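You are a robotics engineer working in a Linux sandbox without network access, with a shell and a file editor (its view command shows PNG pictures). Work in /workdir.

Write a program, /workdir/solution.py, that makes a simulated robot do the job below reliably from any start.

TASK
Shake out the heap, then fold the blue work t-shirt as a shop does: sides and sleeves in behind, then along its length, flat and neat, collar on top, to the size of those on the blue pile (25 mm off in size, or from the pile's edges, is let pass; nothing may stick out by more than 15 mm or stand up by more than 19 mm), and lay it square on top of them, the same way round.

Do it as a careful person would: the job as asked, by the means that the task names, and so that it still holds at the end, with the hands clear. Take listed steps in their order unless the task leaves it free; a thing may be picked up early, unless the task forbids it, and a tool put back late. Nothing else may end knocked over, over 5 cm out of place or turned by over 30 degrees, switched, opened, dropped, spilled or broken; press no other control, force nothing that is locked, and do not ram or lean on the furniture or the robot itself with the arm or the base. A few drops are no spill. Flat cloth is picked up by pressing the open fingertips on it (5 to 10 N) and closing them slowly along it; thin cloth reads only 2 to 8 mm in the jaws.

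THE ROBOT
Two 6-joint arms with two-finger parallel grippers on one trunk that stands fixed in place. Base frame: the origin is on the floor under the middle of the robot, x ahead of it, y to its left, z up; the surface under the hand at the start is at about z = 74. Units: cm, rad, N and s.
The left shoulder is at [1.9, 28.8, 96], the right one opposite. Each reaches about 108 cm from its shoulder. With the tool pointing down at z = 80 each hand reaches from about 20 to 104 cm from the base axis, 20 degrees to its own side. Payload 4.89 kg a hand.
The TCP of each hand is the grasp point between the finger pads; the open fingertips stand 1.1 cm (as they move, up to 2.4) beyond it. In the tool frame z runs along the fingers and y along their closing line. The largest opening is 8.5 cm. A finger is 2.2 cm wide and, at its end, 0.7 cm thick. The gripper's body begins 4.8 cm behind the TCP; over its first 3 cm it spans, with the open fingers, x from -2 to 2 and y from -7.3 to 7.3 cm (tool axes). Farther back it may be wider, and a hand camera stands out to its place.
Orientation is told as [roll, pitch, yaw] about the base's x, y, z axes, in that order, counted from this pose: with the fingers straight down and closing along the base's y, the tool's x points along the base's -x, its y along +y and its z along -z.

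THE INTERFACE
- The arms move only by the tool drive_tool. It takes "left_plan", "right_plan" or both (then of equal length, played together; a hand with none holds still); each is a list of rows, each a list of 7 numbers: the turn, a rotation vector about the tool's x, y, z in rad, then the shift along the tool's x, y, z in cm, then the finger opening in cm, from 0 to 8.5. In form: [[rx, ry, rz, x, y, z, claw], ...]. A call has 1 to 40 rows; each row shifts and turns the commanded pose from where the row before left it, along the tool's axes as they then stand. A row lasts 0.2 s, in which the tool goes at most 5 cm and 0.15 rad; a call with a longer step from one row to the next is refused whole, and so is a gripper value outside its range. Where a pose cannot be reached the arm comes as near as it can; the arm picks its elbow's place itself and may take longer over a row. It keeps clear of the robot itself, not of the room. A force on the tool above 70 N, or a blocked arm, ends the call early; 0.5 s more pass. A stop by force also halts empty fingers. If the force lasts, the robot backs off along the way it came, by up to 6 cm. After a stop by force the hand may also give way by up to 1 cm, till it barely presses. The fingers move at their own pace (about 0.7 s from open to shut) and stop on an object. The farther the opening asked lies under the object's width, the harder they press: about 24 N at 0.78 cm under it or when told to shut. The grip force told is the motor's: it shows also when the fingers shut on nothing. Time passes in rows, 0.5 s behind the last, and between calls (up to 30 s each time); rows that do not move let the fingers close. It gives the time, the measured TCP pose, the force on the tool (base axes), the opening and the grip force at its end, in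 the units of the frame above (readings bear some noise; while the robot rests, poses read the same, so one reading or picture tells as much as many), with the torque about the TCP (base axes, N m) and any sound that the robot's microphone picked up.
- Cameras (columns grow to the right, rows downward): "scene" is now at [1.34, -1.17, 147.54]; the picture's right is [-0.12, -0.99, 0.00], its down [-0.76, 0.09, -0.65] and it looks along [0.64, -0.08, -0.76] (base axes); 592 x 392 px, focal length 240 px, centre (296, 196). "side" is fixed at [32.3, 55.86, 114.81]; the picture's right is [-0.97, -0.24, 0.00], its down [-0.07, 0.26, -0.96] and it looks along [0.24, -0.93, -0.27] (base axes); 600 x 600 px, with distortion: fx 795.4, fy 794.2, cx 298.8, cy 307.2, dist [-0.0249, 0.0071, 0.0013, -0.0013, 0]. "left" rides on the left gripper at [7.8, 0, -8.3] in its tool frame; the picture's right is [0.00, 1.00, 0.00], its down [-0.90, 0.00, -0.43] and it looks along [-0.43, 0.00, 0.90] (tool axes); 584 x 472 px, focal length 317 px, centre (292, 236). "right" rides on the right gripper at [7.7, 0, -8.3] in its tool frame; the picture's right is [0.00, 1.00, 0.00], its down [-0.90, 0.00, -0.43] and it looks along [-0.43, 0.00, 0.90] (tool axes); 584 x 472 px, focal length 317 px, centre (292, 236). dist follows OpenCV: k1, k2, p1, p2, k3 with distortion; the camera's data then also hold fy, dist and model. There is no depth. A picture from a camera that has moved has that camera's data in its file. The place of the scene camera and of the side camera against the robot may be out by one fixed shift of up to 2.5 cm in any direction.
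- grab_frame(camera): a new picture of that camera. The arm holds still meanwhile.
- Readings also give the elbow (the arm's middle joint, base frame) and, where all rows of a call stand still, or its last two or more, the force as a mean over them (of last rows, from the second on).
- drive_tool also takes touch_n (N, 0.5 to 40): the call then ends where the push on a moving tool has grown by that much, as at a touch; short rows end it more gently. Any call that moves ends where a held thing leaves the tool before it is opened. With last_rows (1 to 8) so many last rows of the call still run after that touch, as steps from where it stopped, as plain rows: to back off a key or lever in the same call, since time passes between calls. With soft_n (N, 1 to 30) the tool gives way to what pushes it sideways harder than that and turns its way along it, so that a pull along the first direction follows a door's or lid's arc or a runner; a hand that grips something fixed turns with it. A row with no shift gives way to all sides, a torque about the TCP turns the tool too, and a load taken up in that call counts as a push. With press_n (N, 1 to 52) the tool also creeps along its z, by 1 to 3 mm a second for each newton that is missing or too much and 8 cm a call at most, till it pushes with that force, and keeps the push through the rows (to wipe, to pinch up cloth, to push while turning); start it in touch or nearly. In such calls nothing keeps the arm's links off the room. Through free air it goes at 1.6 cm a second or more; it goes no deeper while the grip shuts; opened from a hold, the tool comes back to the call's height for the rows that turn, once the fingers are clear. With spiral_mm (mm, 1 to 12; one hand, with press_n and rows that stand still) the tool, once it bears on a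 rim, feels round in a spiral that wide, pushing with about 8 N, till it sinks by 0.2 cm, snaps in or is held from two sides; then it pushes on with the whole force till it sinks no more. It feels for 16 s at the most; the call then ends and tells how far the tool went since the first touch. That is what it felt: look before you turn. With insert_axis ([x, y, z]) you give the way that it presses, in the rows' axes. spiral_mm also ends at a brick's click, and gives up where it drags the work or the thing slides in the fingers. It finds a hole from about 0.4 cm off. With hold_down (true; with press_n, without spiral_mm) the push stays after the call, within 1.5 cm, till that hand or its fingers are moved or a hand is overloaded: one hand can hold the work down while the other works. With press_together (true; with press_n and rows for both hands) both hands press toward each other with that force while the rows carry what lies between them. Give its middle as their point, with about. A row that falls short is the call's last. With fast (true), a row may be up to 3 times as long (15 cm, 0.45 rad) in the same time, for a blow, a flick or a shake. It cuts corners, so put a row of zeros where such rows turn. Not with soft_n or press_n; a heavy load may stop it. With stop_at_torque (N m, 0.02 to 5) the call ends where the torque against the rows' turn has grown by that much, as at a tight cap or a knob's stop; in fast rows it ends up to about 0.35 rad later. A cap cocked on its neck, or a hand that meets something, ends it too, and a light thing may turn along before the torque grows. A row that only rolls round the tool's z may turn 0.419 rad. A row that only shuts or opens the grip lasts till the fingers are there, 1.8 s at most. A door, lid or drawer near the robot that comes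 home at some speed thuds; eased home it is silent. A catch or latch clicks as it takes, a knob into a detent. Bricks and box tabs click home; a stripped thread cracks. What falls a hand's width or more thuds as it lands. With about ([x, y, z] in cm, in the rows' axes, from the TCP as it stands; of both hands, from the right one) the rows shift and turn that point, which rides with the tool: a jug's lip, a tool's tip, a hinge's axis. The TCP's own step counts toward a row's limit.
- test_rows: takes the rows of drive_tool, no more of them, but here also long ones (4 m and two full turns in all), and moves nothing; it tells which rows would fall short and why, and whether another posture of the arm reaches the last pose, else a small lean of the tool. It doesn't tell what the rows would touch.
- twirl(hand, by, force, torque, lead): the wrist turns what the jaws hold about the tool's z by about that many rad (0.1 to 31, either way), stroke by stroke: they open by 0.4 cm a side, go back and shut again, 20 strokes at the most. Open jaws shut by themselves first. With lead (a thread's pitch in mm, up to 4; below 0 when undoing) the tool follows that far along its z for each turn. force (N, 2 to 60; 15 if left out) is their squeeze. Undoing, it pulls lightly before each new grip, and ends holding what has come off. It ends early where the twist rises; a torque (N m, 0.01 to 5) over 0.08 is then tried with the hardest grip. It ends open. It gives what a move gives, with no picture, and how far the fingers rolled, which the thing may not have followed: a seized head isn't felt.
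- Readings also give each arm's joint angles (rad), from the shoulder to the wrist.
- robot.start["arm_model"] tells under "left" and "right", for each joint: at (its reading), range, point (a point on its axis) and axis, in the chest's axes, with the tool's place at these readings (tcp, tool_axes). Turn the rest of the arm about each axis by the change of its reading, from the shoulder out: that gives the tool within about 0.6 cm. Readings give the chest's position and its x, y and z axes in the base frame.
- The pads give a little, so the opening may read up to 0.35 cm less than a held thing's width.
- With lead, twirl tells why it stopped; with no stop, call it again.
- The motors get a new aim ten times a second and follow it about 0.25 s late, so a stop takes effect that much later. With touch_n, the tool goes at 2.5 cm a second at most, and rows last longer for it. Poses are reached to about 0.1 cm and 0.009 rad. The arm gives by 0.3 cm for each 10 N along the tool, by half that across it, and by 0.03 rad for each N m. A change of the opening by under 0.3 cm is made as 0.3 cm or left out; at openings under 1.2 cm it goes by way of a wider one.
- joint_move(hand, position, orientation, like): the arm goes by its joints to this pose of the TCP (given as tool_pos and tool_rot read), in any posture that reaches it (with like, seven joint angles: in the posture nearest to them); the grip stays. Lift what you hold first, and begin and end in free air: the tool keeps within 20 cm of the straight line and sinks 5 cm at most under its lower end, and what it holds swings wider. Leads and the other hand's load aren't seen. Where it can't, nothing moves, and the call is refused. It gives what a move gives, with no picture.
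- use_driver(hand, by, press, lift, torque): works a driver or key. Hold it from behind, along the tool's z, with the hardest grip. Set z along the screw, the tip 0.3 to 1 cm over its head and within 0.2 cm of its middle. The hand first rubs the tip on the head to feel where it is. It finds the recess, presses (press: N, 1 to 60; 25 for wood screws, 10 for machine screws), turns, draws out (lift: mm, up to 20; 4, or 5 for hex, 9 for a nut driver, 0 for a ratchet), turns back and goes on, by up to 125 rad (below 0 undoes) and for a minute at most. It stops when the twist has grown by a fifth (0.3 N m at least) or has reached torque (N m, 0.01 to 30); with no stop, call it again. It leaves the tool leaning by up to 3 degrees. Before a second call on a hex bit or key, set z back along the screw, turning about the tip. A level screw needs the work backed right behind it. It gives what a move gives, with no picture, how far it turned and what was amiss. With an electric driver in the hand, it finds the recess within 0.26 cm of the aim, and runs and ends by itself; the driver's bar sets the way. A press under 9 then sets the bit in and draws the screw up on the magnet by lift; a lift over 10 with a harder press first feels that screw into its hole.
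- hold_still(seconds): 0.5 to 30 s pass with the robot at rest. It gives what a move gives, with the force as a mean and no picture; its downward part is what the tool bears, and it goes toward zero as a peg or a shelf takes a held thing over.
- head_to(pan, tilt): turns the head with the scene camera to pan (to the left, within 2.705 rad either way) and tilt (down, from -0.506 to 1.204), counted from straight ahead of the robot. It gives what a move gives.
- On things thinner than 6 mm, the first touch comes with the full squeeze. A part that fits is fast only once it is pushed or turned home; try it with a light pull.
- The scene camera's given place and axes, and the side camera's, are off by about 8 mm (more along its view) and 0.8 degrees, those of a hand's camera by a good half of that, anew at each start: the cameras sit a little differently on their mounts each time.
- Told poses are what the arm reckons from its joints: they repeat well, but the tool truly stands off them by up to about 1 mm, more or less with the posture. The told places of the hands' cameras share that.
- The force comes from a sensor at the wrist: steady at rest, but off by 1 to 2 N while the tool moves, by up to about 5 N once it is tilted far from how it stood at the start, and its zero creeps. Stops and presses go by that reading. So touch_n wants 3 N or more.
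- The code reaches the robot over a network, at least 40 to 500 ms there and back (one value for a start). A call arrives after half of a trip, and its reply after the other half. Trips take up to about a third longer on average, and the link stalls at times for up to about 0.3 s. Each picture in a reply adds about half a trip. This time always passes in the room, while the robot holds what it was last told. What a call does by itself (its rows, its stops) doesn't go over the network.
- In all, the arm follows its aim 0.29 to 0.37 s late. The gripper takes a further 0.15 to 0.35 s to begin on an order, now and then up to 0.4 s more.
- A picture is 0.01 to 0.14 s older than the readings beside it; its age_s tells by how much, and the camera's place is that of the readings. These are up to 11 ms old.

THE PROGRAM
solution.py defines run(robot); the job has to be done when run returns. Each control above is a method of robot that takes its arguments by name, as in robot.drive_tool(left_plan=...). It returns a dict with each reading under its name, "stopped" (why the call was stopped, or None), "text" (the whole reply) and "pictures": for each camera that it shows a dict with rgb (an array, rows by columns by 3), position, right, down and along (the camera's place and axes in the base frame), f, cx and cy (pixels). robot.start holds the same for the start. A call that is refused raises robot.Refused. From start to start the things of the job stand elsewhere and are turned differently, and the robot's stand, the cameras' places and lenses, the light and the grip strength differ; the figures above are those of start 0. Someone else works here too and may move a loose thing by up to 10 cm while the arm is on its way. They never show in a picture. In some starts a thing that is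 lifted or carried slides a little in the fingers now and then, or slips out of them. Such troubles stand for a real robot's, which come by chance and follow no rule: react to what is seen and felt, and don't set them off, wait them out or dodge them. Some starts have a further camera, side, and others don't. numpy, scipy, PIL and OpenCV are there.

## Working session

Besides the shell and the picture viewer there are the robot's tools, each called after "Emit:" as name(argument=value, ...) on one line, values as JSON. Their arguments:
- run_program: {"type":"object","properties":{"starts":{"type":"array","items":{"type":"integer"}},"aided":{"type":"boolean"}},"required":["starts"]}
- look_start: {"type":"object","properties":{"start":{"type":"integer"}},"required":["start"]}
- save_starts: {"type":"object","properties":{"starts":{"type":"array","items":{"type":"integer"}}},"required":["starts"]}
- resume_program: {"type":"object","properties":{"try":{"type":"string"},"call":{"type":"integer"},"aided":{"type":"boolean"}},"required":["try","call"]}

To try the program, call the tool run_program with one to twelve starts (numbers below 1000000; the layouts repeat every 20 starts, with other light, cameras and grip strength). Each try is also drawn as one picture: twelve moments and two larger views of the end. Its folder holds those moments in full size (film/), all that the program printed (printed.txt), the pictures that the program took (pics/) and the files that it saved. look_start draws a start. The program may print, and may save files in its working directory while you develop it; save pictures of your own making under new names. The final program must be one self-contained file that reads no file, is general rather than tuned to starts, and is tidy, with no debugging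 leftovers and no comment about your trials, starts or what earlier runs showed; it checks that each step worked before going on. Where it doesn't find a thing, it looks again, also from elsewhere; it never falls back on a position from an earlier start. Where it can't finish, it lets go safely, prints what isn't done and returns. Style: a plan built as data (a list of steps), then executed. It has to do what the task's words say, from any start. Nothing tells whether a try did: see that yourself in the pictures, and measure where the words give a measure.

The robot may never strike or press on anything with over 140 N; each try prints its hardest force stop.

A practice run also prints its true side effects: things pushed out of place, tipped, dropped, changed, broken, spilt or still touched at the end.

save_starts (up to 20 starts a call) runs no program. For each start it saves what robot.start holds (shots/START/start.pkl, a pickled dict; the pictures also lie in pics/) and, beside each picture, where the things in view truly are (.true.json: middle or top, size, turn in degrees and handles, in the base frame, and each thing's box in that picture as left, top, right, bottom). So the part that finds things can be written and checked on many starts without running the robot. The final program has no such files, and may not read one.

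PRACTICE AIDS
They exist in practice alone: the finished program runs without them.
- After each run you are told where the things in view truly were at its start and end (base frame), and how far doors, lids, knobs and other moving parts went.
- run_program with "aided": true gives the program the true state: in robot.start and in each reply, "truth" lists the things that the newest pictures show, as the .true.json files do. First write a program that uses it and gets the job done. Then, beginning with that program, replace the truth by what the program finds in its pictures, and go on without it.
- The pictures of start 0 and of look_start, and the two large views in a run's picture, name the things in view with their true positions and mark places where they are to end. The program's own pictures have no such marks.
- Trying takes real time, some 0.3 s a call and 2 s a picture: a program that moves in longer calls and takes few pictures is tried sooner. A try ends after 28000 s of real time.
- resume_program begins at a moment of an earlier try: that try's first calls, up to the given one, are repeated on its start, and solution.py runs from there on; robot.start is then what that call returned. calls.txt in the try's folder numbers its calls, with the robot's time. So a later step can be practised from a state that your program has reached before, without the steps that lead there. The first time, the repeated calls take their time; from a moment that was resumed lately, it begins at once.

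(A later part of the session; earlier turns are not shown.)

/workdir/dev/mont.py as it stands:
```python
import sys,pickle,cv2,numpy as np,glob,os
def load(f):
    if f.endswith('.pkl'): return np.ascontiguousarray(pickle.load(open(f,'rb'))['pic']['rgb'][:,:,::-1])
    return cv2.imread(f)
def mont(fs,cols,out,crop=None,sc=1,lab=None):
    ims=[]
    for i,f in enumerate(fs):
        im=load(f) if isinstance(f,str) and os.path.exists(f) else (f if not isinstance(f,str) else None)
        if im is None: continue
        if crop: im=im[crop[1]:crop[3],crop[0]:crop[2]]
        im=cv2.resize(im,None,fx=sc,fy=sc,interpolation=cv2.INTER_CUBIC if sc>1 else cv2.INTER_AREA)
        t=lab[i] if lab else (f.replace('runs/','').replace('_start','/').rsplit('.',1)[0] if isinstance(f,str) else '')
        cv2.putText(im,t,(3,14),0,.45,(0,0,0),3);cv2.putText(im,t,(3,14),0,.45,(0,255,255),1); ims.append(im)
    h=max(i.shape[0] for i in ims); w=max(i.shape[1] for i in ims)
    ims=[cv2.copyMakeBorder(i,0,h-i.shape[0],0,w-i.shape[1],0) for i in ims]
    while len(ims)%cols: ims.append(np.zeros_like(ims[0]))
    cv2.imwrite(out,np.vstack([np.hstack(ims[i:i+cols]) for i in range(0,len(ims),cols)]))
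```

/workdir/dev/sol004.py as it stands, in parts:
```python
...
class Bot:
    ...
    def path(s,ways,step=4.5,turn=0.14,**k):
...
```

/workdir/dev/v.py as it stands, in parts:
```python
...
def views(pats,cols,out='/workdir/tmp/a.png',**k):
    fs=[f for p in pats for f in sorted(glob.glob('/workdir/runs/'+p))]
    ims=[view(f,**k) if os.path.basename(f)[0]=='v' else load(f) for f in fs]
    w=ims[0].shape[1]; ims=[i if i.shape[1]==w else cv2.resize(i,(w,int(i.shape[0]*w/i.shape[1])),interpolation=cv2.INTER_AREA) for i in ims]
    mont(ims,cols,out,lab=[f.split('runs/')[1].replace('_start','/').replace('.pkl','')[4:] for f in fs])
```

```bash
cd /workdir; cat runs/014_start4/log.txt | cut -c1-200 | sed -n 1,190p
```

```text
VARIANT {'inset': 4.4, 'bite': 1.1, 'yaw0': 0, 'yaw1': 0, 'lean1': (0.5, 0), 'end_z': 1.6, 'stroke': (3, 0), 't_along': 6.4}
STEP find_pile None
#1 t=1.3 dt=1.3 n=0 r=2 |[54.9,11.2,111.4] w=8.53 F=[0,0,0] |[55.2,-33.8,106.1] w=8.53 F=[0,0,0] 
#2 t=2.7 dt=1.4 n=3 r=2 |[58.4,40.0,116.0] w=8.53 F=[-1,1,0] |[38.0,-37.9,131.9] w=4.0 F=[0,0,0] 
#3 pic left [88.1,[[69.2,-10.9,74.2],[66.0,-9.0,74.1],[69.0,-2.7,77.0],[69.0,-4.1,74.4]],[53.6,-4.5,81.9],0.12]
#4 t=4.3 dt=1.6 n=2 r=2 |[62.8,39.9,120.1] w=8.53 F=[0,0,0] |[38.0,-38.0,132.1] w=4.0 F=[0,0,0] 
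  neck (F(77.4,49.5,195.0deg,0.0x0.0),0.44)
  collar (F(77.5,49.1,195.0deg,36.2x27.7),0.44) ((14.2,14.0),(14.1,14.0),(13.7,13.7),(13.4,13.3),(13.4,13.3))
  pile F(77.5,49.1,195.0deg,36.2x27.7) 77.0
#6 t=7.2 dt=2.9 n=4 r=4 |[60.1,44.6,87.4] w=0.0 F=[0,0,0] |[38.0,-38.0,132.1] w=4.0 F=[0,0,0] 
#7 t=11.7 dt=4.5 n=10 r=10 |[60.2,44.6,80.0] w=0.0 F=[0,0,4] |[38.0,-38.1,132.1] w=4.0 F=[0,0,0] stopped in row 9 (left hand): the force on the tool changed by as much as was asked; the c
#8 t=13.4 dt=1.7 n=1 r=4 |[60.2,44.6,89.9] w=4.0 F=[0,0,0] |[38.0,-38.0,132.1] w=4.0 F=[0,0,0] 
#9 t=15.6 dt=2.2 n=3 r=4 |[68.2,44.4,115.8] w=8.47 F=[0,0,0] |[38.0,-38.0,132.1] w=4.0 F=[0,0,0] 
#11 t=17.2 dt=1.6 n=2 r=2 |[64.6,44.4,113.2] w=8.47 F=[0,0,-1] |[38.0,-38.1,132.1] w=4.0 F=[0,0,0] 
#13 t=19.2 dt=2.0 n=3 r=2 |[65.0,14.4,113.4] w=8.47 F=[-1,1,0] |[38.0,-38.1,132.1] w=4.0 F=[0,0,0] 
#15 t=21.9 dt=2.7 n=3 r=3 |[67.5,38.2,92.9] w=8.47 F=[0,0,0] |[38.0,-38.1,132.1] w=4.0 F=[0,0,0] 
#17 t=24.1 dt=2.2 n=5 r=3 |[60.4,33.8,91.2] w=8.47 F=[0,0,0] |[38.0,-38.1,132.1] w=4.0 F=[0,0,0] 
#19 t=27.0 dt=2.9 n=3 r=4 |[48.0,23.9,110.3] w=8.47 F=[0,-1,0] |[38.0,-38.1,132.1] w=4.0 F=[0,0,0] 
#21 t=29.0 dt=2.0 n=4 r=2 |[61.3,35.5,111.7] w=8.47 F=[0,0,0] |[38.0,-38.0,132.1] w=4.0 F=[0,0,0] 
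#23 t=31.2 dt=2.2 n=5 r=3 |[61.8,34.1,112.3] w=8.47 F=[0,1,0] |[38.0,-38.1,132.1] w=4.0 F=[0,0,0] 
  mount [-2.1,3.3,-5.1,-0.1,-0.6,-0.5]
#25 t=33.4 dt=2.2 n=5 r=3 |[63.7,44.4,115.2] w=8.47 F=[-1,0,0] |[38.0,-38.0,132.0] w=4.0 F=[0,0,0] 
#27 t=35.0 dt=1.6 n=2 r=2 |[68.4,44.5,118.1] w=8.47 F=[0,0,-1] |[38.0,-38.0,132.0] w=4.0 F=[0,0,0] 
  neck (F(77.6,49.2,195.5deg,0.0x0.0),0.48)
  collar (F(77.6,48.9,195.5deg,35.9x27.6),0.48) ((14.1,13.9),(13.9,13.9),(13.6,13.6),(13.3,13.3),(13.4,13.3))
  pile F(77.6,48.9,195.5deg,35.9x27.6) 77.65
STEP shake_out None
#29 t=37.5 dt=2.5 n=5 r=4 |[58.4,-9.1,115.8] w=8.47 F=[0,0,0] |[38.0,-38.0,132.0] w=4.0 F=[0,0,0] 
#31 t=39.1 dt=1.6 n=2 r=2 |[62.8,-8.9,120.2] w=8.47 F=[1,0,0] |[38.0,-38.0,132.0] w=4.0 F=[0,0,0] 
#33 t=41.5 dt=2.4 n=6 r=3 |[37.8,45.9,131.8] w=4.0 F=[0,0,0] |[38.0,-38.0,132.0] w=4.0 F=[0,0,0] 
#34 t=43.8 dt=2.3 n=6 r=4 |[37.9,46.0,131.8] w=4.0 F=[0,0,0] |[74.7,-17.9,94.4] w=8.53 F=[0,0,-1] 
  pinch (right) (([67.1,-15.7],0.69))
#36 t=46.2 dt=2.4 n=6 r=42 |[37.9,46.0,131.8] w=4.0 F=[0,0,0] |[67.2,-15.6,77.4] w=4.6 F=[-2,0,12] 
#37 t=53.5 dt=7.3 n=8 r=297 |[37.9,45.9,131.8] w=4.0 F=[0,0,0] |[67.3,-15.7,77.5] w=0.4 F=[0,0,7] 
#38 t=58.5 dt=5.0 n=20 r=115 |[38.0,46.1,132.0] w=4.0 F=[0,0,0] |[46.6,-1.5,157.8] w=0.35 F=[1,3,-1] 
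#39 pic scene [157.7,[[50.7,-5.9,146.3],[43.1,-4.9,108.2],[51.2,-0.9,85.2],[50.9,-8.5,117.3]],[48.3,4.1,100.4],0.07]
  hangs 69.75
#40 t=62.3 dt=3.8 n=13 r=67 |[38.1,46.0,132.0] w=4.0 F=[0,0,0] |[58.0,-27.0,104.7] w=0.33 F=[2,1,-1] 
#41 pic scene [103.3,[[64.8,-29.1,92.5],[47.4,-17.2,74.7],[57.2,16.6,75.4],[58.6,-20.1,74.1]],[52.1,4.3,75.4],0.22]
#42 t=64.5 dt=2.2 n=5 r=34 |[65.4,19.4,94.5] w=8.53 F=[0,0,0] |[58.1,-27.0,104.8] w=0.33 F=[1,2,-1] 
#43 pic left [103.4,[[64.7,-28.7,92.5],[47.4,-17.2,74.7],[57.2,16.6,75.4],[58.6,-20.1,74.1]],[52.1,4.3,75.4],0.22]
  pinch (left) (([56.6,16.0],0.04))
#44 t=66.7 dt=2.2 n=5 r=33 |[56.7,15.9,76.8] w=4.53 F=[0,0,1] |[58.1,-27.0,104.7] w=0.33 F=[1,2,-1] 
#45 t=74.0 dt=7.3 n=8 r=152 |[56.8,15.9,76.8] w=0.8 F=[1,-2,6] |[58.1,-27.0,104.8] w=0.33 F=[1,2,0] 
#46 t=78.8 dt=4.8 n=20 r=145 |[46.4,-2.3,157.6] w=0.47 F=[0,-1,-1] |[38.0,-38.0,132.0] w=4.05 F=[0,0,0] 
#47 pic scene [157.7,[[45.8,-2.5,79.0],[56.7,-7.3,103.2],[47.3,-2.7,157.2],[49.0,0.7,87.8]],[41.6,-9.4,122.5],0.07]
  hangs 76.75
#48 t=82.6 dt=3.8 n=13 r=80 |[57.9,21.0,111.7] w=0.47 F=[-1,0,0] |[38.0,-37.9,132.0] w=4.05 F=[0,0,0] 
#49 pic scene [111.7,[[50.0,-25.0,75.5],[63.1,-0.4,75.1],[58.6,20.6,110.8],[55.5,-13.9,74.1]],[44.4,20.3,77.8],0.24]
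#50 t=85.0 dt=2.4 n=5 r=51 |[58.0,21.0,111.7] w=0.47 F=[0,0,0] |[57.0,-24.4,94.4] w=8.53 F=[0,0,0] 
#51 pic right [111.7,[[50.0,-25.0,75.5],[63.1,-0.4,75.1],[58.6,20.7,110.8],[55.5,-13.9,74.1]],[44.5,19.3,77.8],0.24]
  pinch (right) (([49.8,-23.0],-0.18))
#52 t=87.0 dt=2.0 n=4 r=55 |[58.1,21.0,111.8] w=0.47 F=[0,0,-1] |[50.0,-22.9,76.8] w=4.53 F=[0,0,0] 
#53 t=94.3 dt=7.3 n=8 r=195 |[58.0,21.0,111.8] w=0.47 F=[0,0,-1] |[50.0,-22.9,76.6] w=0.35 F=[1,2,7] 
#54 t=97.6 dt=3.3 n=11 r=101 |[46.1,24.8,149.9] w=0.45 F=[0,-1,-1] |[46.4,-29.0,149.6] w=0.35 F=[0,1,0] 
#55 t=103.4 dt=5.8 n=15 r=132 |[46.0,36.1,149.9] w=0.45 F=[0,-3,0] |[46.4,-40.3,149.7] w=0.35 F=[-1,3,-1] stopped in row 14 (left hand): the force on the tool changed by as much as was asked; the 
#56 t=106.7 dt=3.3 n=12 r=90 |[46.0,35.6,150.1] w=0.45 F=[0,-2,-1] |[46.0,-39.6,150.0] w=0.35 F=[0,3,-1] 
#57 pic scene [150.2,[[46.3,-40.0,149.0],[49.0,-9.0,121.0],[46.3,34.9,149.2],[47.7,-13.7,100.4]],[47.6,20.9,116.6],0.12]
  hangs 44.0
  hang (44.0,False) 75.26 print False
#58 t=113.3 dt=6.6 n=23 r=174 |[84.0,33.4,89.6] w=4.45 F=[0,0,0] |[83.8,-41.9,89.6] w=4.55 F=[-1,0,0] 
#59 t=115.8 dt=2.5 n=7 r=13 |[38.1,46.1,131.9] w=4.05 F=[0,0,-1] |[38.2,-38.2,132.1] w=4.05 F=[0,0,-1] 
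STEP take_hem None
#60 t=118.8 dt=3.0 n=6 r=4 |[58.2,-8.9,115.9] w=8.47 F=[-1,0,0] |[38.0,-38.0,132.0] w=4.05 F=[0,0,0] 
#61 pic left [77.4,[[87.1,-42.7,74.8],[61.5,-12.0,75.1],[83.8,32.9,76.9],[39.7,-16.4,74.1]],[54.0,18.3,74.2],0.68]
#62 t=121.3 dt=2.5 n=2 r=3 |[62.7,-9.1,120.1] w=8.47 F=[1,0,1] |[38.0,-38.0,132.0] w=4.05 F=[0,0,0] 
  pairs ((2.11,[[86.8,34.0],[40.0,-18.8]]),(2.1,[[84.8,35.0],[40.0,-18.8]]),(2.04,[[84.8,35.0],[47.5,13.2]]))
  pinch (left,right) (([85.5,33.3],-0.71),([41.1,-17.9],2.43))
#64 t=125.4 dt=4.1 n=13 r=21 |[85.6,33.3,76.9] w=4.05 F=[1,0,1] |[41.4,-18.1,76.9] w=4.05 F=[0,0,0] 
#65 t=132.8 dt=7.4 n=8 r=181 |[85.6,33.2,76.9] w=0.35 F=[-1,-2,8] |[41.5,-18.0,76.6] w=0.4 F=[1,3,7] 
#66 t=137.7 dt=4.9 n=12 r=88 |[45.6,29.6,149.5] w=0.25 F=[0,-1,-1] |[46.5,-33.6,149.8] w=0.35 F=[0,2,-1] 
#67 t=141.1 dt=3.4 n=9 r=42 |[45.7,35.1,149.4] w=0.25 F=[1,-4,-1] |[46.5,-39.1,149.8] w=0.35 F=[0,3,-1] stopped in row 7 (left hand): the force on the tool changed by as much as was asked; the c
#68 t=144.5 dt=3.4 n=12 r=38 |[45.9,34.6,150.0] w=0.25 F=[0,-3,0] |[46.0,-38.5,150.0] w=0.35 F=[0,3,-1] 
#69 pic scene [149.1,[[44.5,-26.0,96.4],[47.6,19.4,96.7],[46.5,33.2,147.8],[45.7,-37.0,147.7]],[44.8,-0.4,136.2],0.12]
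  hangs 52.25
  hang (52.25,False) 73.03 print False
#70 t=151.2 dt=6.7 n=24 r=96 |[91.1,31.2,89.5] w=4.47 F=[0,0,0] |[91.1,-42.1,89.5] w=4.47 F=[-1,0,-1] 
#71 t=154.9 dt=3.7 n=13 r=5 |[38.2,45.9,132.2] w=4.08 F=[0,0,0] |[38.0,-37.9,132.1] w=4.0 F=[0,0,0] 
#72 t=157.9 dt=3.0 n=6 r=5 |[58.4,-9.0,115.9] w=8.47 F=[-1,0,0] |[38.1,-38.0,132.1] w=4.0 F=[0,0,0] 
#73 pic left [77.6,[[44.1,-31.8,75.1],[43.7,15.1,75.5],[94.9,26.7,76.1],[92.6,-40.6,75.6]],[83.5,-5.6,74.6],0.78]
#74 t=159.6 dt=1.7 n=2 r=2 |[62.8,-9.0,120.2] w=8.47 F=[0,0,0] |[38.0,-38.0,132.0] w=4.0 F=[0,0,0] 
  pairs ((2.75,[[44.2,15.5],[44.2,-31.5]]),(1.72,[[93.2,-43.5],[83.8,20.8]]),(1.63,[[83.5,-35.5],[83.8,20.8]]))
  pinch (left,right) (([45.1,14.4],-3.13),([45.5,-30.8],3.15))
#76 t=165.0 dt=5.4 n=15 r=19 |[45.3,14.4,76.8] w=4.05 F=[0,0,0] |[45.4,-30.8,76.9] w=4.0 F=[0,0,0] 
#77 t=172.2 dt=7.2 n=8 r=118 |[45.3,14.4,76.6] w=0.28 F=[-1,-2,7] |[45.5,-30.8,76.6] w=0.2 F=[0,2,6] 
#78 t=175.3 dt=3.1 n=10 r=55 |[46.0,18.6,149.8] w=0.28 F=[0,-1,0] |[45.9,-22.8,149.7] w=0.2 F=[0,2,-1] 
#79 t=178.1 dt=2.8 n=20 r=53 |[46.1,22.3,149.7] w=0.28 F=[1,-4,-1] |[46.0,-26.6,149.7] w=0.2 F=[0,4,-1] stopped in row 5 (left hand): the force on the tool changed by as much as was asked; the c
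#80 t=181.4 dt=3.3 n=12 r=56 |[46.0,21.8,150.0] w=0.28 F=[0,-2,-1] |[46.0,-25.8,150.0] w=0.2 F=[0,3,-1] 
#81 pic scene [149.3,[[46.4,-24.5,148.8],[46.2,21.0,149.0],[42.5,23.3,94.1],[45.9,-26.9,94.1]],[47.4,-1.9,83.3],0.09]
  hangs 63.75
  hang (63.75,True) 47.64 print True
STEP turn_round None
#82 t=187.7 dt=6.3 n=22 r=126 |[40.2,-0.2,89.7] w=4.47 F=[0,0,0] |[87.8,-0.1,89.5] w=4.53 F=[0,1,0] 
#83 t=190.4 dt=2.7 n=8 r=4 |[38.0,45.8,132.2] w=4.0 F=[0,0,0] |[38.0,-38.4,131.7] w=4.0 F=[1,0,0] 
#84 t=193.4 dt=3.0 n=6 r=4 |[58.4,-8.9,115.9] w=8.53 F=[0,0,0] |[38.0,-38.0,132.0] w=4.0 F=[0,0,0] 
#85 pic left [79.8,[[86.7,2.1,74.2],[40.0,1.7,75.0],[33.0,-17.3,76.4],[81.3,-33.2,75.0]],[55.3,-23.7,74.1],0.46]
#86 t=196.1 dt=2.7 n=2 r=4 |[62.7,-9.1,120.1] w=8.53 F=[1,0,1] |[37.9,-38.0,132.1] w=4.0 F=[0,0,-1] 
  pinch (left,right) (([85.3,0.3],-1.57),([40.4,0.3],1.57))
#88 t=199.5 dt=3.4 n=11 r=13 |[85.2,0.3,76.9] w=4.0 F=[0,0,0] |[40.1,0.3,76.9] w=4.0 F=[0,0,0] 
#89 t=206.8 dt=7.3 n=8 r=124 |[85.2,0.2,76.6] w=0.45 F=[-1,-1,7] |[40.2,0.3,76.6] w=0.33 F=[2,2,7] 
#90 t=211.6 dt=4.8 n=14 r=92 |[45.8,18.7,149.8] w=0.35 F=[1,-1,-1] |[46.2,-22.6,149.7] w=0.28 F=[0,2,-1] 
#91 t=214.1 dt=2.5 n=21 r=34 |[45.8,22.0,149.8] w=0.35 F=[0,-4,0] |[46.2,-25.9,149.7] w=0.28 F=[0,4,0] stopped in row 5 (right hand): the force on the tool changed by as much as was asked; the 
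#92 t=217.4 dt=3.3 n=12 r=39 |[46.0,21.3,150.0] w=0.35 F=[1,-2,0] |[46.1,-25.4,150.0] w=0.28 F=[0,3,-1] 
#93 pic scene [149.6,[[46.6,19.2,147.9],[46.2,-24.8,149.6],[51.2,-26.5,94.9],[42.8,20.5,93.2]],[46.6,-3.7,83.5],0.08]
  hangs 63.75
  hang (63.75,True) 46.66 print False
STEP lay_face_down None
#94 t=225.8 dt=8.4 n=26 r=112 |[95.2,19.2,89.5] w=4.47 F=[0,0,0] |[100.8,-27.0,89.6] w=4.47 F=[0,1,0] 
#95 t=230.1 dt=4.3 n=12 r=10 |[37.8,45.8,131.9] w=3.95 F=[0,0,-1] |[38.0,-38.1,132.0] w=3.95 F=[0,0,0] 
#96 t=232.4 dt=2.3 n=6 r=7 |[58.4,-9.0,116.0] w=8.53 F=[0,0,-1] |[38.0,-38.0,132.1] w=3.95 F=[0,0,0] 
#97 pic left [76.5,[[99.3,17.6,75.2],[103.5,-28.5,74.5],[47.3,-32.5,74.4],[43.5,13.2,75.7]],[35.2,-9.5,74.2],0.91]
#98 t=234.0 dt=1.6 n=2 r=3 |[62.7,-9.0,120.2] w=8.53 F=[1,0,0] |[38.0,-38.0,132.0] w=3.95 F=[0,0,0] 
  neck (F(33.2,-9.3,3.1deg,0.0x0.0),0.17)
STEP fold_sides F(33.2,-9.3,3.9deg,68.9x0.0)
#100 t=236.6 dt=2.6 n=6 r=5 |[38.0,45.9,132.0] w=4.0 F=[0,0,0] |[38.1,-38.0,132.0] w=3.95 F=[0,0,-1] 
  pinch (right) (([46.4,17.4],0.07))
#101 t=239.4 dt=2.8 n=10 r=17 |[38.1,46.0,132.1] w=4.0 F=[0,0,0] |[46.1,17.2,76.8] w=3.48 F=[0,1,0] 
#102 t=243.6 dt=4.2 n=8 r=74 |[38.1,46.0,132.1] w=4.0 F=[0,0,0] |[46.2,17.2,76.8] w=0.45 F=[2,1,6] 
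#103 t=246.4 dt=2.8 n=8 r=41 |[75.4,27.5,96.1] w=4.0 F=[0,0,0] |[46.6,12.9,79.4] w=0.45 F=[2,3,0] 
  pinch (left) (([98.0,16.6],0.07))
#104 t=249.0 dt=2.6 n=6 r=33 |[98.1,16.6,77.3] w=3.48 F=[0,0,0] |[46.6,12.9,79.3] w=0.45 F=[2,3,0] 
#105 t=252.5 dt=3.5 n=8 r=53 |[98.5,16.6,76.8] w=0.33 F=[1,-1,7] |[46.6,12.9,79.4] w=0.45 F=[2,3,0] 
#106 t=255.3 dt=2.8 n=7 r=45 |[98.8,3.4,77.7] w=0.33 F=[1,0,2] |[47.9,-4.9,78.6] w=0.45 F=[2,3,1] 
#107 t=260.2 dt=4.9 n=14 r=30 |[38.0,46.3,131.8] w=4.0 F=[0,-1,0] |[38.1,-38.0,131.9] w=4.05 F=[0,0,0] 
#108 t=262.4 dt=2.2 n=6 r=4 |[58.4,-9.0,115.7] w=8.53 F=[0,0,-1] |[38.0,-38.0,132.0] w=4.05 F=[0,0,0] 
#109 pic left [78.3,[[100.6,1.0,75.7],[103.8,-27.6,74.7],[47.3,-32.5,74.4],[44.5,-4.0,75.6]],[35.5,-9.1,74.2],0.74]
#110 t=264.0 dt=1.6 n=2 r=2 |[62.7,-8.9,120.2] w=8.53 F=[1,0,0] |[38.0,-38.0,132.0] w=4.05 F=[0,0,0] 
#112 t=265.4 dt=1.4 n=1 r=2 |[62.8,-8.9,120.2] w=8.53 F=[1,0,0] |[38.0,-37.9,132.0] w=4.05 F=[0,0,-1] 
  pinch (left) (([51.9,-34.6],0.07))
#113 t=267.8 dt=2.4 n=7 r=12 |[52.1,-34.6,76.9] w=3.48 F=[0,0,0] |[38.0,-38.0,132.0] w=4.05 F=[0,0,0] 
#114 t=275.3 dt=7.5 n=8 r=176 |[52.2,-34.5,76.8] w=0.75 F=[1,0,7] |[38.0,-38.0,132.0] w=4.05 F=[0,0,0] 
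#115 t=279.2 dt=3.9 n=9 r=58 |[51.4,-29.5,79.2] w=0.4 F=[0,0,0] |[80.3,-40.2,95.8] w=4.05 F=[0,0,0] 
  pinch (right) (([101.5,-26.1],0.07))
#116 t=281.6 dt=2.4 n=6 r=30 |[51.4,-29.5,79.3] w=0.4 F=[0,0,0] |[101.4,-26.1,77.3] w=3.52 F=[0,1,0] 
#117 t=284.9 dt=3.3 n=8 r=42 |[51.4,-29.5,79.3] w=0.4 F=[0,0,0] |[101.8,-26.0,76.7] w=0.35 F=[-2,1,6] 
#118 t=287.6 dt=2.7 n=7 r=36 |[50.3,-11.0,78.6] w=0.4 F=[0,0,0] |[100.7,-13.3,77.8] w=0.35 F=[0,2,1] 
#119 t=292.5 dt=4.9 n=14 r=36 |[37.7,46.0,132.0] w=4.0 F=[0,-1,0] |[38.1,-37.7,132.2] w=4.05 F=[0,0,0] 
#120 t=294.7 dt=2.2 n=6 r=4 |[58.1,-9.0,115.8] w=8.53 F=[0,0,-1] |[38.1,-38.0,132.0] w=4.05 F=[0,0,0] 
#121 pic left [78.4,[[101.2,-0.1,75.6],[102.5,-10.1,76.4],[46.8,-14.4,76.1],[44.8,-4.4,75.7]],[35.8,-9.4,74.2],0.55]
#122 t=297.2 dt=2.5 n=2 r=3 |[62.9,-9.0,120.1] w=8.53 F=[1,0,0] |[38.0,-38.0,132.0] w=4.05 F=[0,0,0] 
  neck (F(34.0,-9.5,3.4deg,0.0x0.0),0.17)
  collar (F(33.9,-8.9,3.4deg,68.7x28.4),0.17) ((14.3,14.2),(14.5,14.3),(14.4,14.2),(14.1,14.0),(14.2,14.1),(14.1,14.2),(14.0,14.1),(13.9,13.9),(14.0,13.8),(13.7,13.9),(12.9,13.5))
STEP fold_length F(33.9,-8.9,3.4deg,68.7x28.4)
  pinch (left,right) (([100.6,3.7],0.06),([102.1,-14.2],0.06))
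#124 t=301.0 dt=3.8 n=12 r=12 |[99.6,3.6,77.3] w=4.53 F=[1,-1,1] |[101.6,-14.5,77.4] w=4.55 F=[0,2,0] 
#125 t=308.5 dt=7.5 n=8 r=103 |[100.5,3.6,77.0] w=0.55 F=[0,-3,8] |[102.1,-14.4,77.0] w=0.65 F=[0,4,8] 
#126 t=312.9 dt=4.4 n=16 r=76 |[39.9,-0.0,77.9] w=0.28 F=[2,-1,8] |[40.5,-17.8,77.7] w=0.65 F=[2,1,11] 
#127 t=318.1 dt=5.2 n=5 r=81 |[36.9,-0.1,90.3] w=3.48 F=[0,0,-1] |[37.6,-17.9,89.8] w=3.52 F=[0,0,0] 
#128 t=320.4 dt=2.3 n=5 r=3 |[58.5,-9.1,116.0] w=8.53 F=[-1,0,0] |[38.2,-37.8,132.1] w=4.05 F=[0,0,0] 
#129 pic left [78.6,[[39.5,-3.1,76.6],[33.4,-13.8,74.3],[46.8,-14.2,75.0],[45.5,-4.5,75.5]],[36.1,-9.2,74.2],0.27]
#130 t=322.0 dt=1.6 n=2 r=2 |[62.8,-9.0,120.1] w=8.53 F=[0,0,0] |[38.0,-38.0,132.0] w=4.05 F=[0,0,0] 
  neck (F(34.3,-9.3,0.9deg,0.0x0.0),0.42)
  collar (F(34.2,-8.0,0.9deg,33.3x28.3),0.42) ((13.5,14.1),(13.9,14.1),(14.0,14.0),(13.9,13.8),(14.1,13.9))
#132 t=324.6 dt=2.6 n=6 r=3 |[52.6,20.8,86.4] w=8.53 F=[0,0,0] |[38.0,-38.0,132.0] w=4.05 F=[1,0,0] 
#134 t=326.6 dt=2.0 n=3 r=2 |[52.6,20.7,111.3] w=8.53 F=[-1,0,-1] |[38.0,-38.0,131.9] w=4.05 F=[0,0,0] 
STEP lay_on_pile F(34.2,-8.0,0.9deg,33.3x28.3)
#135 t=328.7 dt=2.1 n=6 r=3 |[64.2,44.0,115.1] w=8.53 F=[-1,0,0] |[38.0,-38.0,132.0] w=4.05 F=[0,0,0] 
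#137 t=330.3 dt=1.6 n=2 r=2 |[68.5,44.2,118.1] w=8.53 F=[0,0,0] |[38.0,-38.0,132.0] w=4.05 F=[0,0,0] 
  neck (F(78.1,49.3,197.0deg,0.0x0.0),0.46)
  collar (F(78.2,49.2,197.0deg,36.3x27.3),0.46) ((13.9,13.9),(13.8,13.8),(13.6,13.5),(13.4,13.2),(13.4,13.3))
  pile F(78.2,49.2,197.0deg,36.3x27.3) 77.65
  pinch (left,right) (([40.5,3.7],-3.13),([40.8,-20.3],3.16))
#139 t=334.8 dt=4.5 n=15 r=16 |[40.8,3.8,77.1] w=6.05 F=[0,-1,3] |[40.8,-20.4,77.2] w=6.05 F=[0,0,1] 
#140 t=342.6 dt=7.8 n=8 r=132 |[40.8,3.7,77.1] w=0.72 F=[-1,-2,10] |[40.9,-20.2,77.3] w=0.75 F=[1,3,8] 
#141 t=348.9 dt=6.3 n=25 r=88 |[40.4,50.1,110.9] w=0.6 F=[1,-3,-1] |[47.6,27.4,110.3] w=0.72 F=[1,4,0] 
#142 t=353.4 dt=4.5 n=15 r=59 |[67.1,58.2,81.9] w=0.68 F=[-1,-11,11] |[73.9,35.7,81.5] w=0.72 F=[-1,12,2] 
#143 t=357.6 dt=4.2 n=5 r=67 |[63.1,61.3,93.8] w=4.47 F=[0,0,0] |[72.1,32.7,93.8] w=4.53 F=[2,3,0] 
#144 t=361.6 dt=4.0 n=8 r=5 |[64.6,44.0,115.1] w=8.53 F=[-1,0,-1] |[37.8,-38.0,131.9] w=4.0 F=[1,0,0] 
#145 pic left [83.6,[[71.7,52.5,80.9],[77.4,44.2,78.1],[68.0,39.4,79.5],[64.2,50.5,80.2]],[69.3,48.6,80.0],0.25]
#146 t=364.0 dt=2.4 n=2 r=3 |[69.2,43.8,118.1] w=8.53 F=[0,0,0] |[38.1,-38.0,132.0] w=4.0 F=[0,0,0] 
#148 t=365.6 dt=1.6 n=2 r=1 |[64.5,43.9,115.3] w=8.53 F=[-1,0,0] |[38.0,-38.1,132.0] w=4.0 F=[0,0,0] 
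#150 t=367.4 dt=1.8 n=2 r=2 |[69.1,43.9,118.0] w=8.53 F=[0,0,0] |[38.1,-38.0,132.0] w=4.0 F=[0,0,0] 
#152 t=369.8 dt=2.4 n=6 r=3 |[61.0,15.4,84.9] w=8.53 F=[1,-2,0] |[38.1,-38.0,132.0] w=4.0 F=[0,0,0] 
#154 t=372.9 dt=3.1 n=2 r=2 |[60.8,15.4,99.9] w=8.53 F=[1,-2,0] |[38.1,-38.0,132.0] w=4.0 F=[0,0,0] 
#155 t=375.6 dt=2.7 n=7 r=2 |[49.2,28.7,85.1] w=1.95 F=[0,0,0] |[38.1,-37.9,132.0] w=4.0 F=[1,0,0] 
#156 t=379.5 dt=3.9 n=6 r=13 |[49.2,28.6,80.0] w=1.95 F=[-1,0,5] |[38.1,-38.0,132.0] w=4.0 F=[0,0,0] stopped in row 6 (left hand): the force on the tool changed by as much as was asked; the c
#157 t=381.1 dt=1.6 n=1 r=4 |[49.1,28.7,88.9] w=1.95 F=[0,0,-1] |[38.1,-38.0,132.0] w=4.0 F=[0,0,0] 
#159 t=383.5 dt=2.4 n=3 r=2 |[45.9,39.3,85.1] w=1.95 F=[0,0,0] |[38.1,-38.0,132.0] w=4.0 F=[0,0,0] 
#160 t=387.5 dt=4.0 n=6 r=11 |[45.8,39.4,80.0] w=1.95 F=[-1,-1,4] |[38.1,-38.0,132.0] w=4.0 F=[0,0,0] stopped in row 6 (left hand): the force on the tool changed by as much as was asked; the c
#161 t=389.1 dt=1.6 n=1 r=3 |[45.8,39.3,88.9] w=1.95 F=[0,0,0] |[38.1,-38.0,132.0] w=4.0 F=[0,0,-1] 
#163 t=391.6 dt=2.5 n=3 r=1 |[42.6,50.0,85.1] w=1.95 F=[0,0,0] |[38.1,-38.0,132.0] w=4.0 F=[0,0,0] 
#164 t=395.4 dt=3.8 n=6 r=13 |[42.5,49.9,80.1] w=2.0 F=[-3,-2,4] |[38.1,-38.0,132.0] w=4.0 F=[1,0,0] stopped in row 6 (left hand): the force on the tool changed by as much as was asked; the c
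#165 t=397.2 dt=1.8 n=1 r=5 |[42.6,49.9,89.0] w=1.95 F=[0,-1,0] |[38.1,-38.0,132.0] w=4.0 F=[0,0,0] 
#166 pic left [83.6,[[71.7,52.5,80.9],[77.5,44.2,78.1],[68.0,39.4,79.5],[64.2,50.5,80.2]],[69.3,48.6,80.0],0.25]
#167 t=400.0 dt=2.8 n=4 r=3 |[64.5,43.8,115.3] w=8.53 F=[-1,0,-1] |[38.0,-38.0,132.0] w=4.0 F=[0,0,0] 
#169 t=401.5 dt=1.5 n=2 r=2 |[69.0,43.9,118.1] w=8.53 F=[0,0,-1] |[38.0,-38.0,132.0] w=4.0 F=[0,1,0] 
#171 t=403.9 dt=2.4 n=6 r=2 |[61.0,15.2,85.0] w=8.53 F=[1,-1,0] |[37.9,-38.1,132.0] w=4.0 F=[0,0,-1] 
#173 t=407.1 dt=3.2 n=6 r=3 |[38.2,46.2,132.1] w=4.0 F=[0,-1,-1] |[38.0,-38.0,132.0] w=4.0 F=[0,0,0] 
```

```bash
cd /workdir; cat dev/v.py; python -c "
import sys; sys.path.insert(0,'dev')
from v import *
views(['014_start%d/v*take_hem*'%k for k in (0,1,3,4,5,6,7,9,11)],6,sc=.5)
"; ls -la tmp/*.png
```

```text
import sys,glob,pickle,cv2,numpy as np,os
sys.path.insert(0,'/workdir/dev')
from mont import mont,load
def view(f,x=(26,110),y=(-52,34),sc=1.25,edge=False):
    d=pickle.load(open(f,'rb')); im=(255*(d['view']/255.)**.85).astype('u1')
    if f.endswith('pile.pkl'): x,y=(30,90),(14,74); sc*=84/60
    im=cv2.resize(im,None,fx=sc,fy=sc,interpolation=cv2.INTER_CUBIC); k=4*sc
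    if edge and d['mask'] is not None:
        for c in cv2.findContours(d['mask'].astype('u1'),0,1)[0]: cv2.polylines(im,[(c*sc).astype('i4')],True,(0,255,255),1)
    for m in d['marks']:
        P=((np.atleast_2d(np.array(m,float))[:,:2]-[16,-64])[:,::-1]*k).astype('i4')
        if len(P)==1: cv2.circle(im,tuple(map(int,P[0])),4,(0,0,255),1)
        else: cv2.polylines(im,[P],len(P)>2,(0,255,0),1)
    im=np.ascontiguousarray(im[int((x[0]-16)*k):int((x[1]-16)*k),int((y[0]+64)*k):int((y[1]+64)*k)][::-1,::-1])
    for a in range(30,110,10): cv2.putText(im,f'-{a}',(0,int((x[1]-a)*k)+3),0,.33,(0,0,200),1)
    for a in range(-50,80,10): cv2.putText(im,f'|{a}',(int((y[1]-a)*k)-1,im.shape[0]-3),0,.33,(0,0,200),1)
    return im
def views(pats,cols,out='/workdir/tmp/a.png',**k):
    fs=[f for p in pats for f in sorted(glob.glob('/workdir/runs/'+p))]
    ims=[view(f,**k) if os.path.basename(f)[0]=='v' else load(f) for f in fs]
    w=ims[0].shape[1]; ims=[i if i.shape[1]==w else cv2.resize(i,(w,int(i.shape[0]*w/i.shape[1])),interpolation=cv2.INTER_AREA) for i in ims]
    mont(ims,cols,out,lab=[f.split('runs/')[1].replace('_start','/').replace('.pkl','')[4:] for f in fs])
-rw-r--r-- 1 agent agent  612202 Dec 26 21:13 tmp/a.png
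-rw-r--r-- 1 agent agent 2505134 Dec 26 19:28 tmp/b.png
-rw-r--r-- 1 agent agent 4057082 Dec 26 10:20 tmp/m0.png
-rw-r--r-- 1 agent agent 2760097 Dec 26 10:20 tmp/m1.png
-rw-r--r-- 1 agent agent 1515660 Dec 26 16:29 tmp/t1.png
-rw-r--r-- 1 agent agent 2479158 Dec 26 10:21 tmp/top.png
```

```bash
cd /workdir; python -c "
import sys; sys.path.insert(0,'dev')
from v import *
views(['014_start%d/v*take_hem*'%k for k in (0,1,3,4,5,6,7,9,11)],4,sc=.85,y=(-54,66),edge=True)
"
```

```text
(no output)
```

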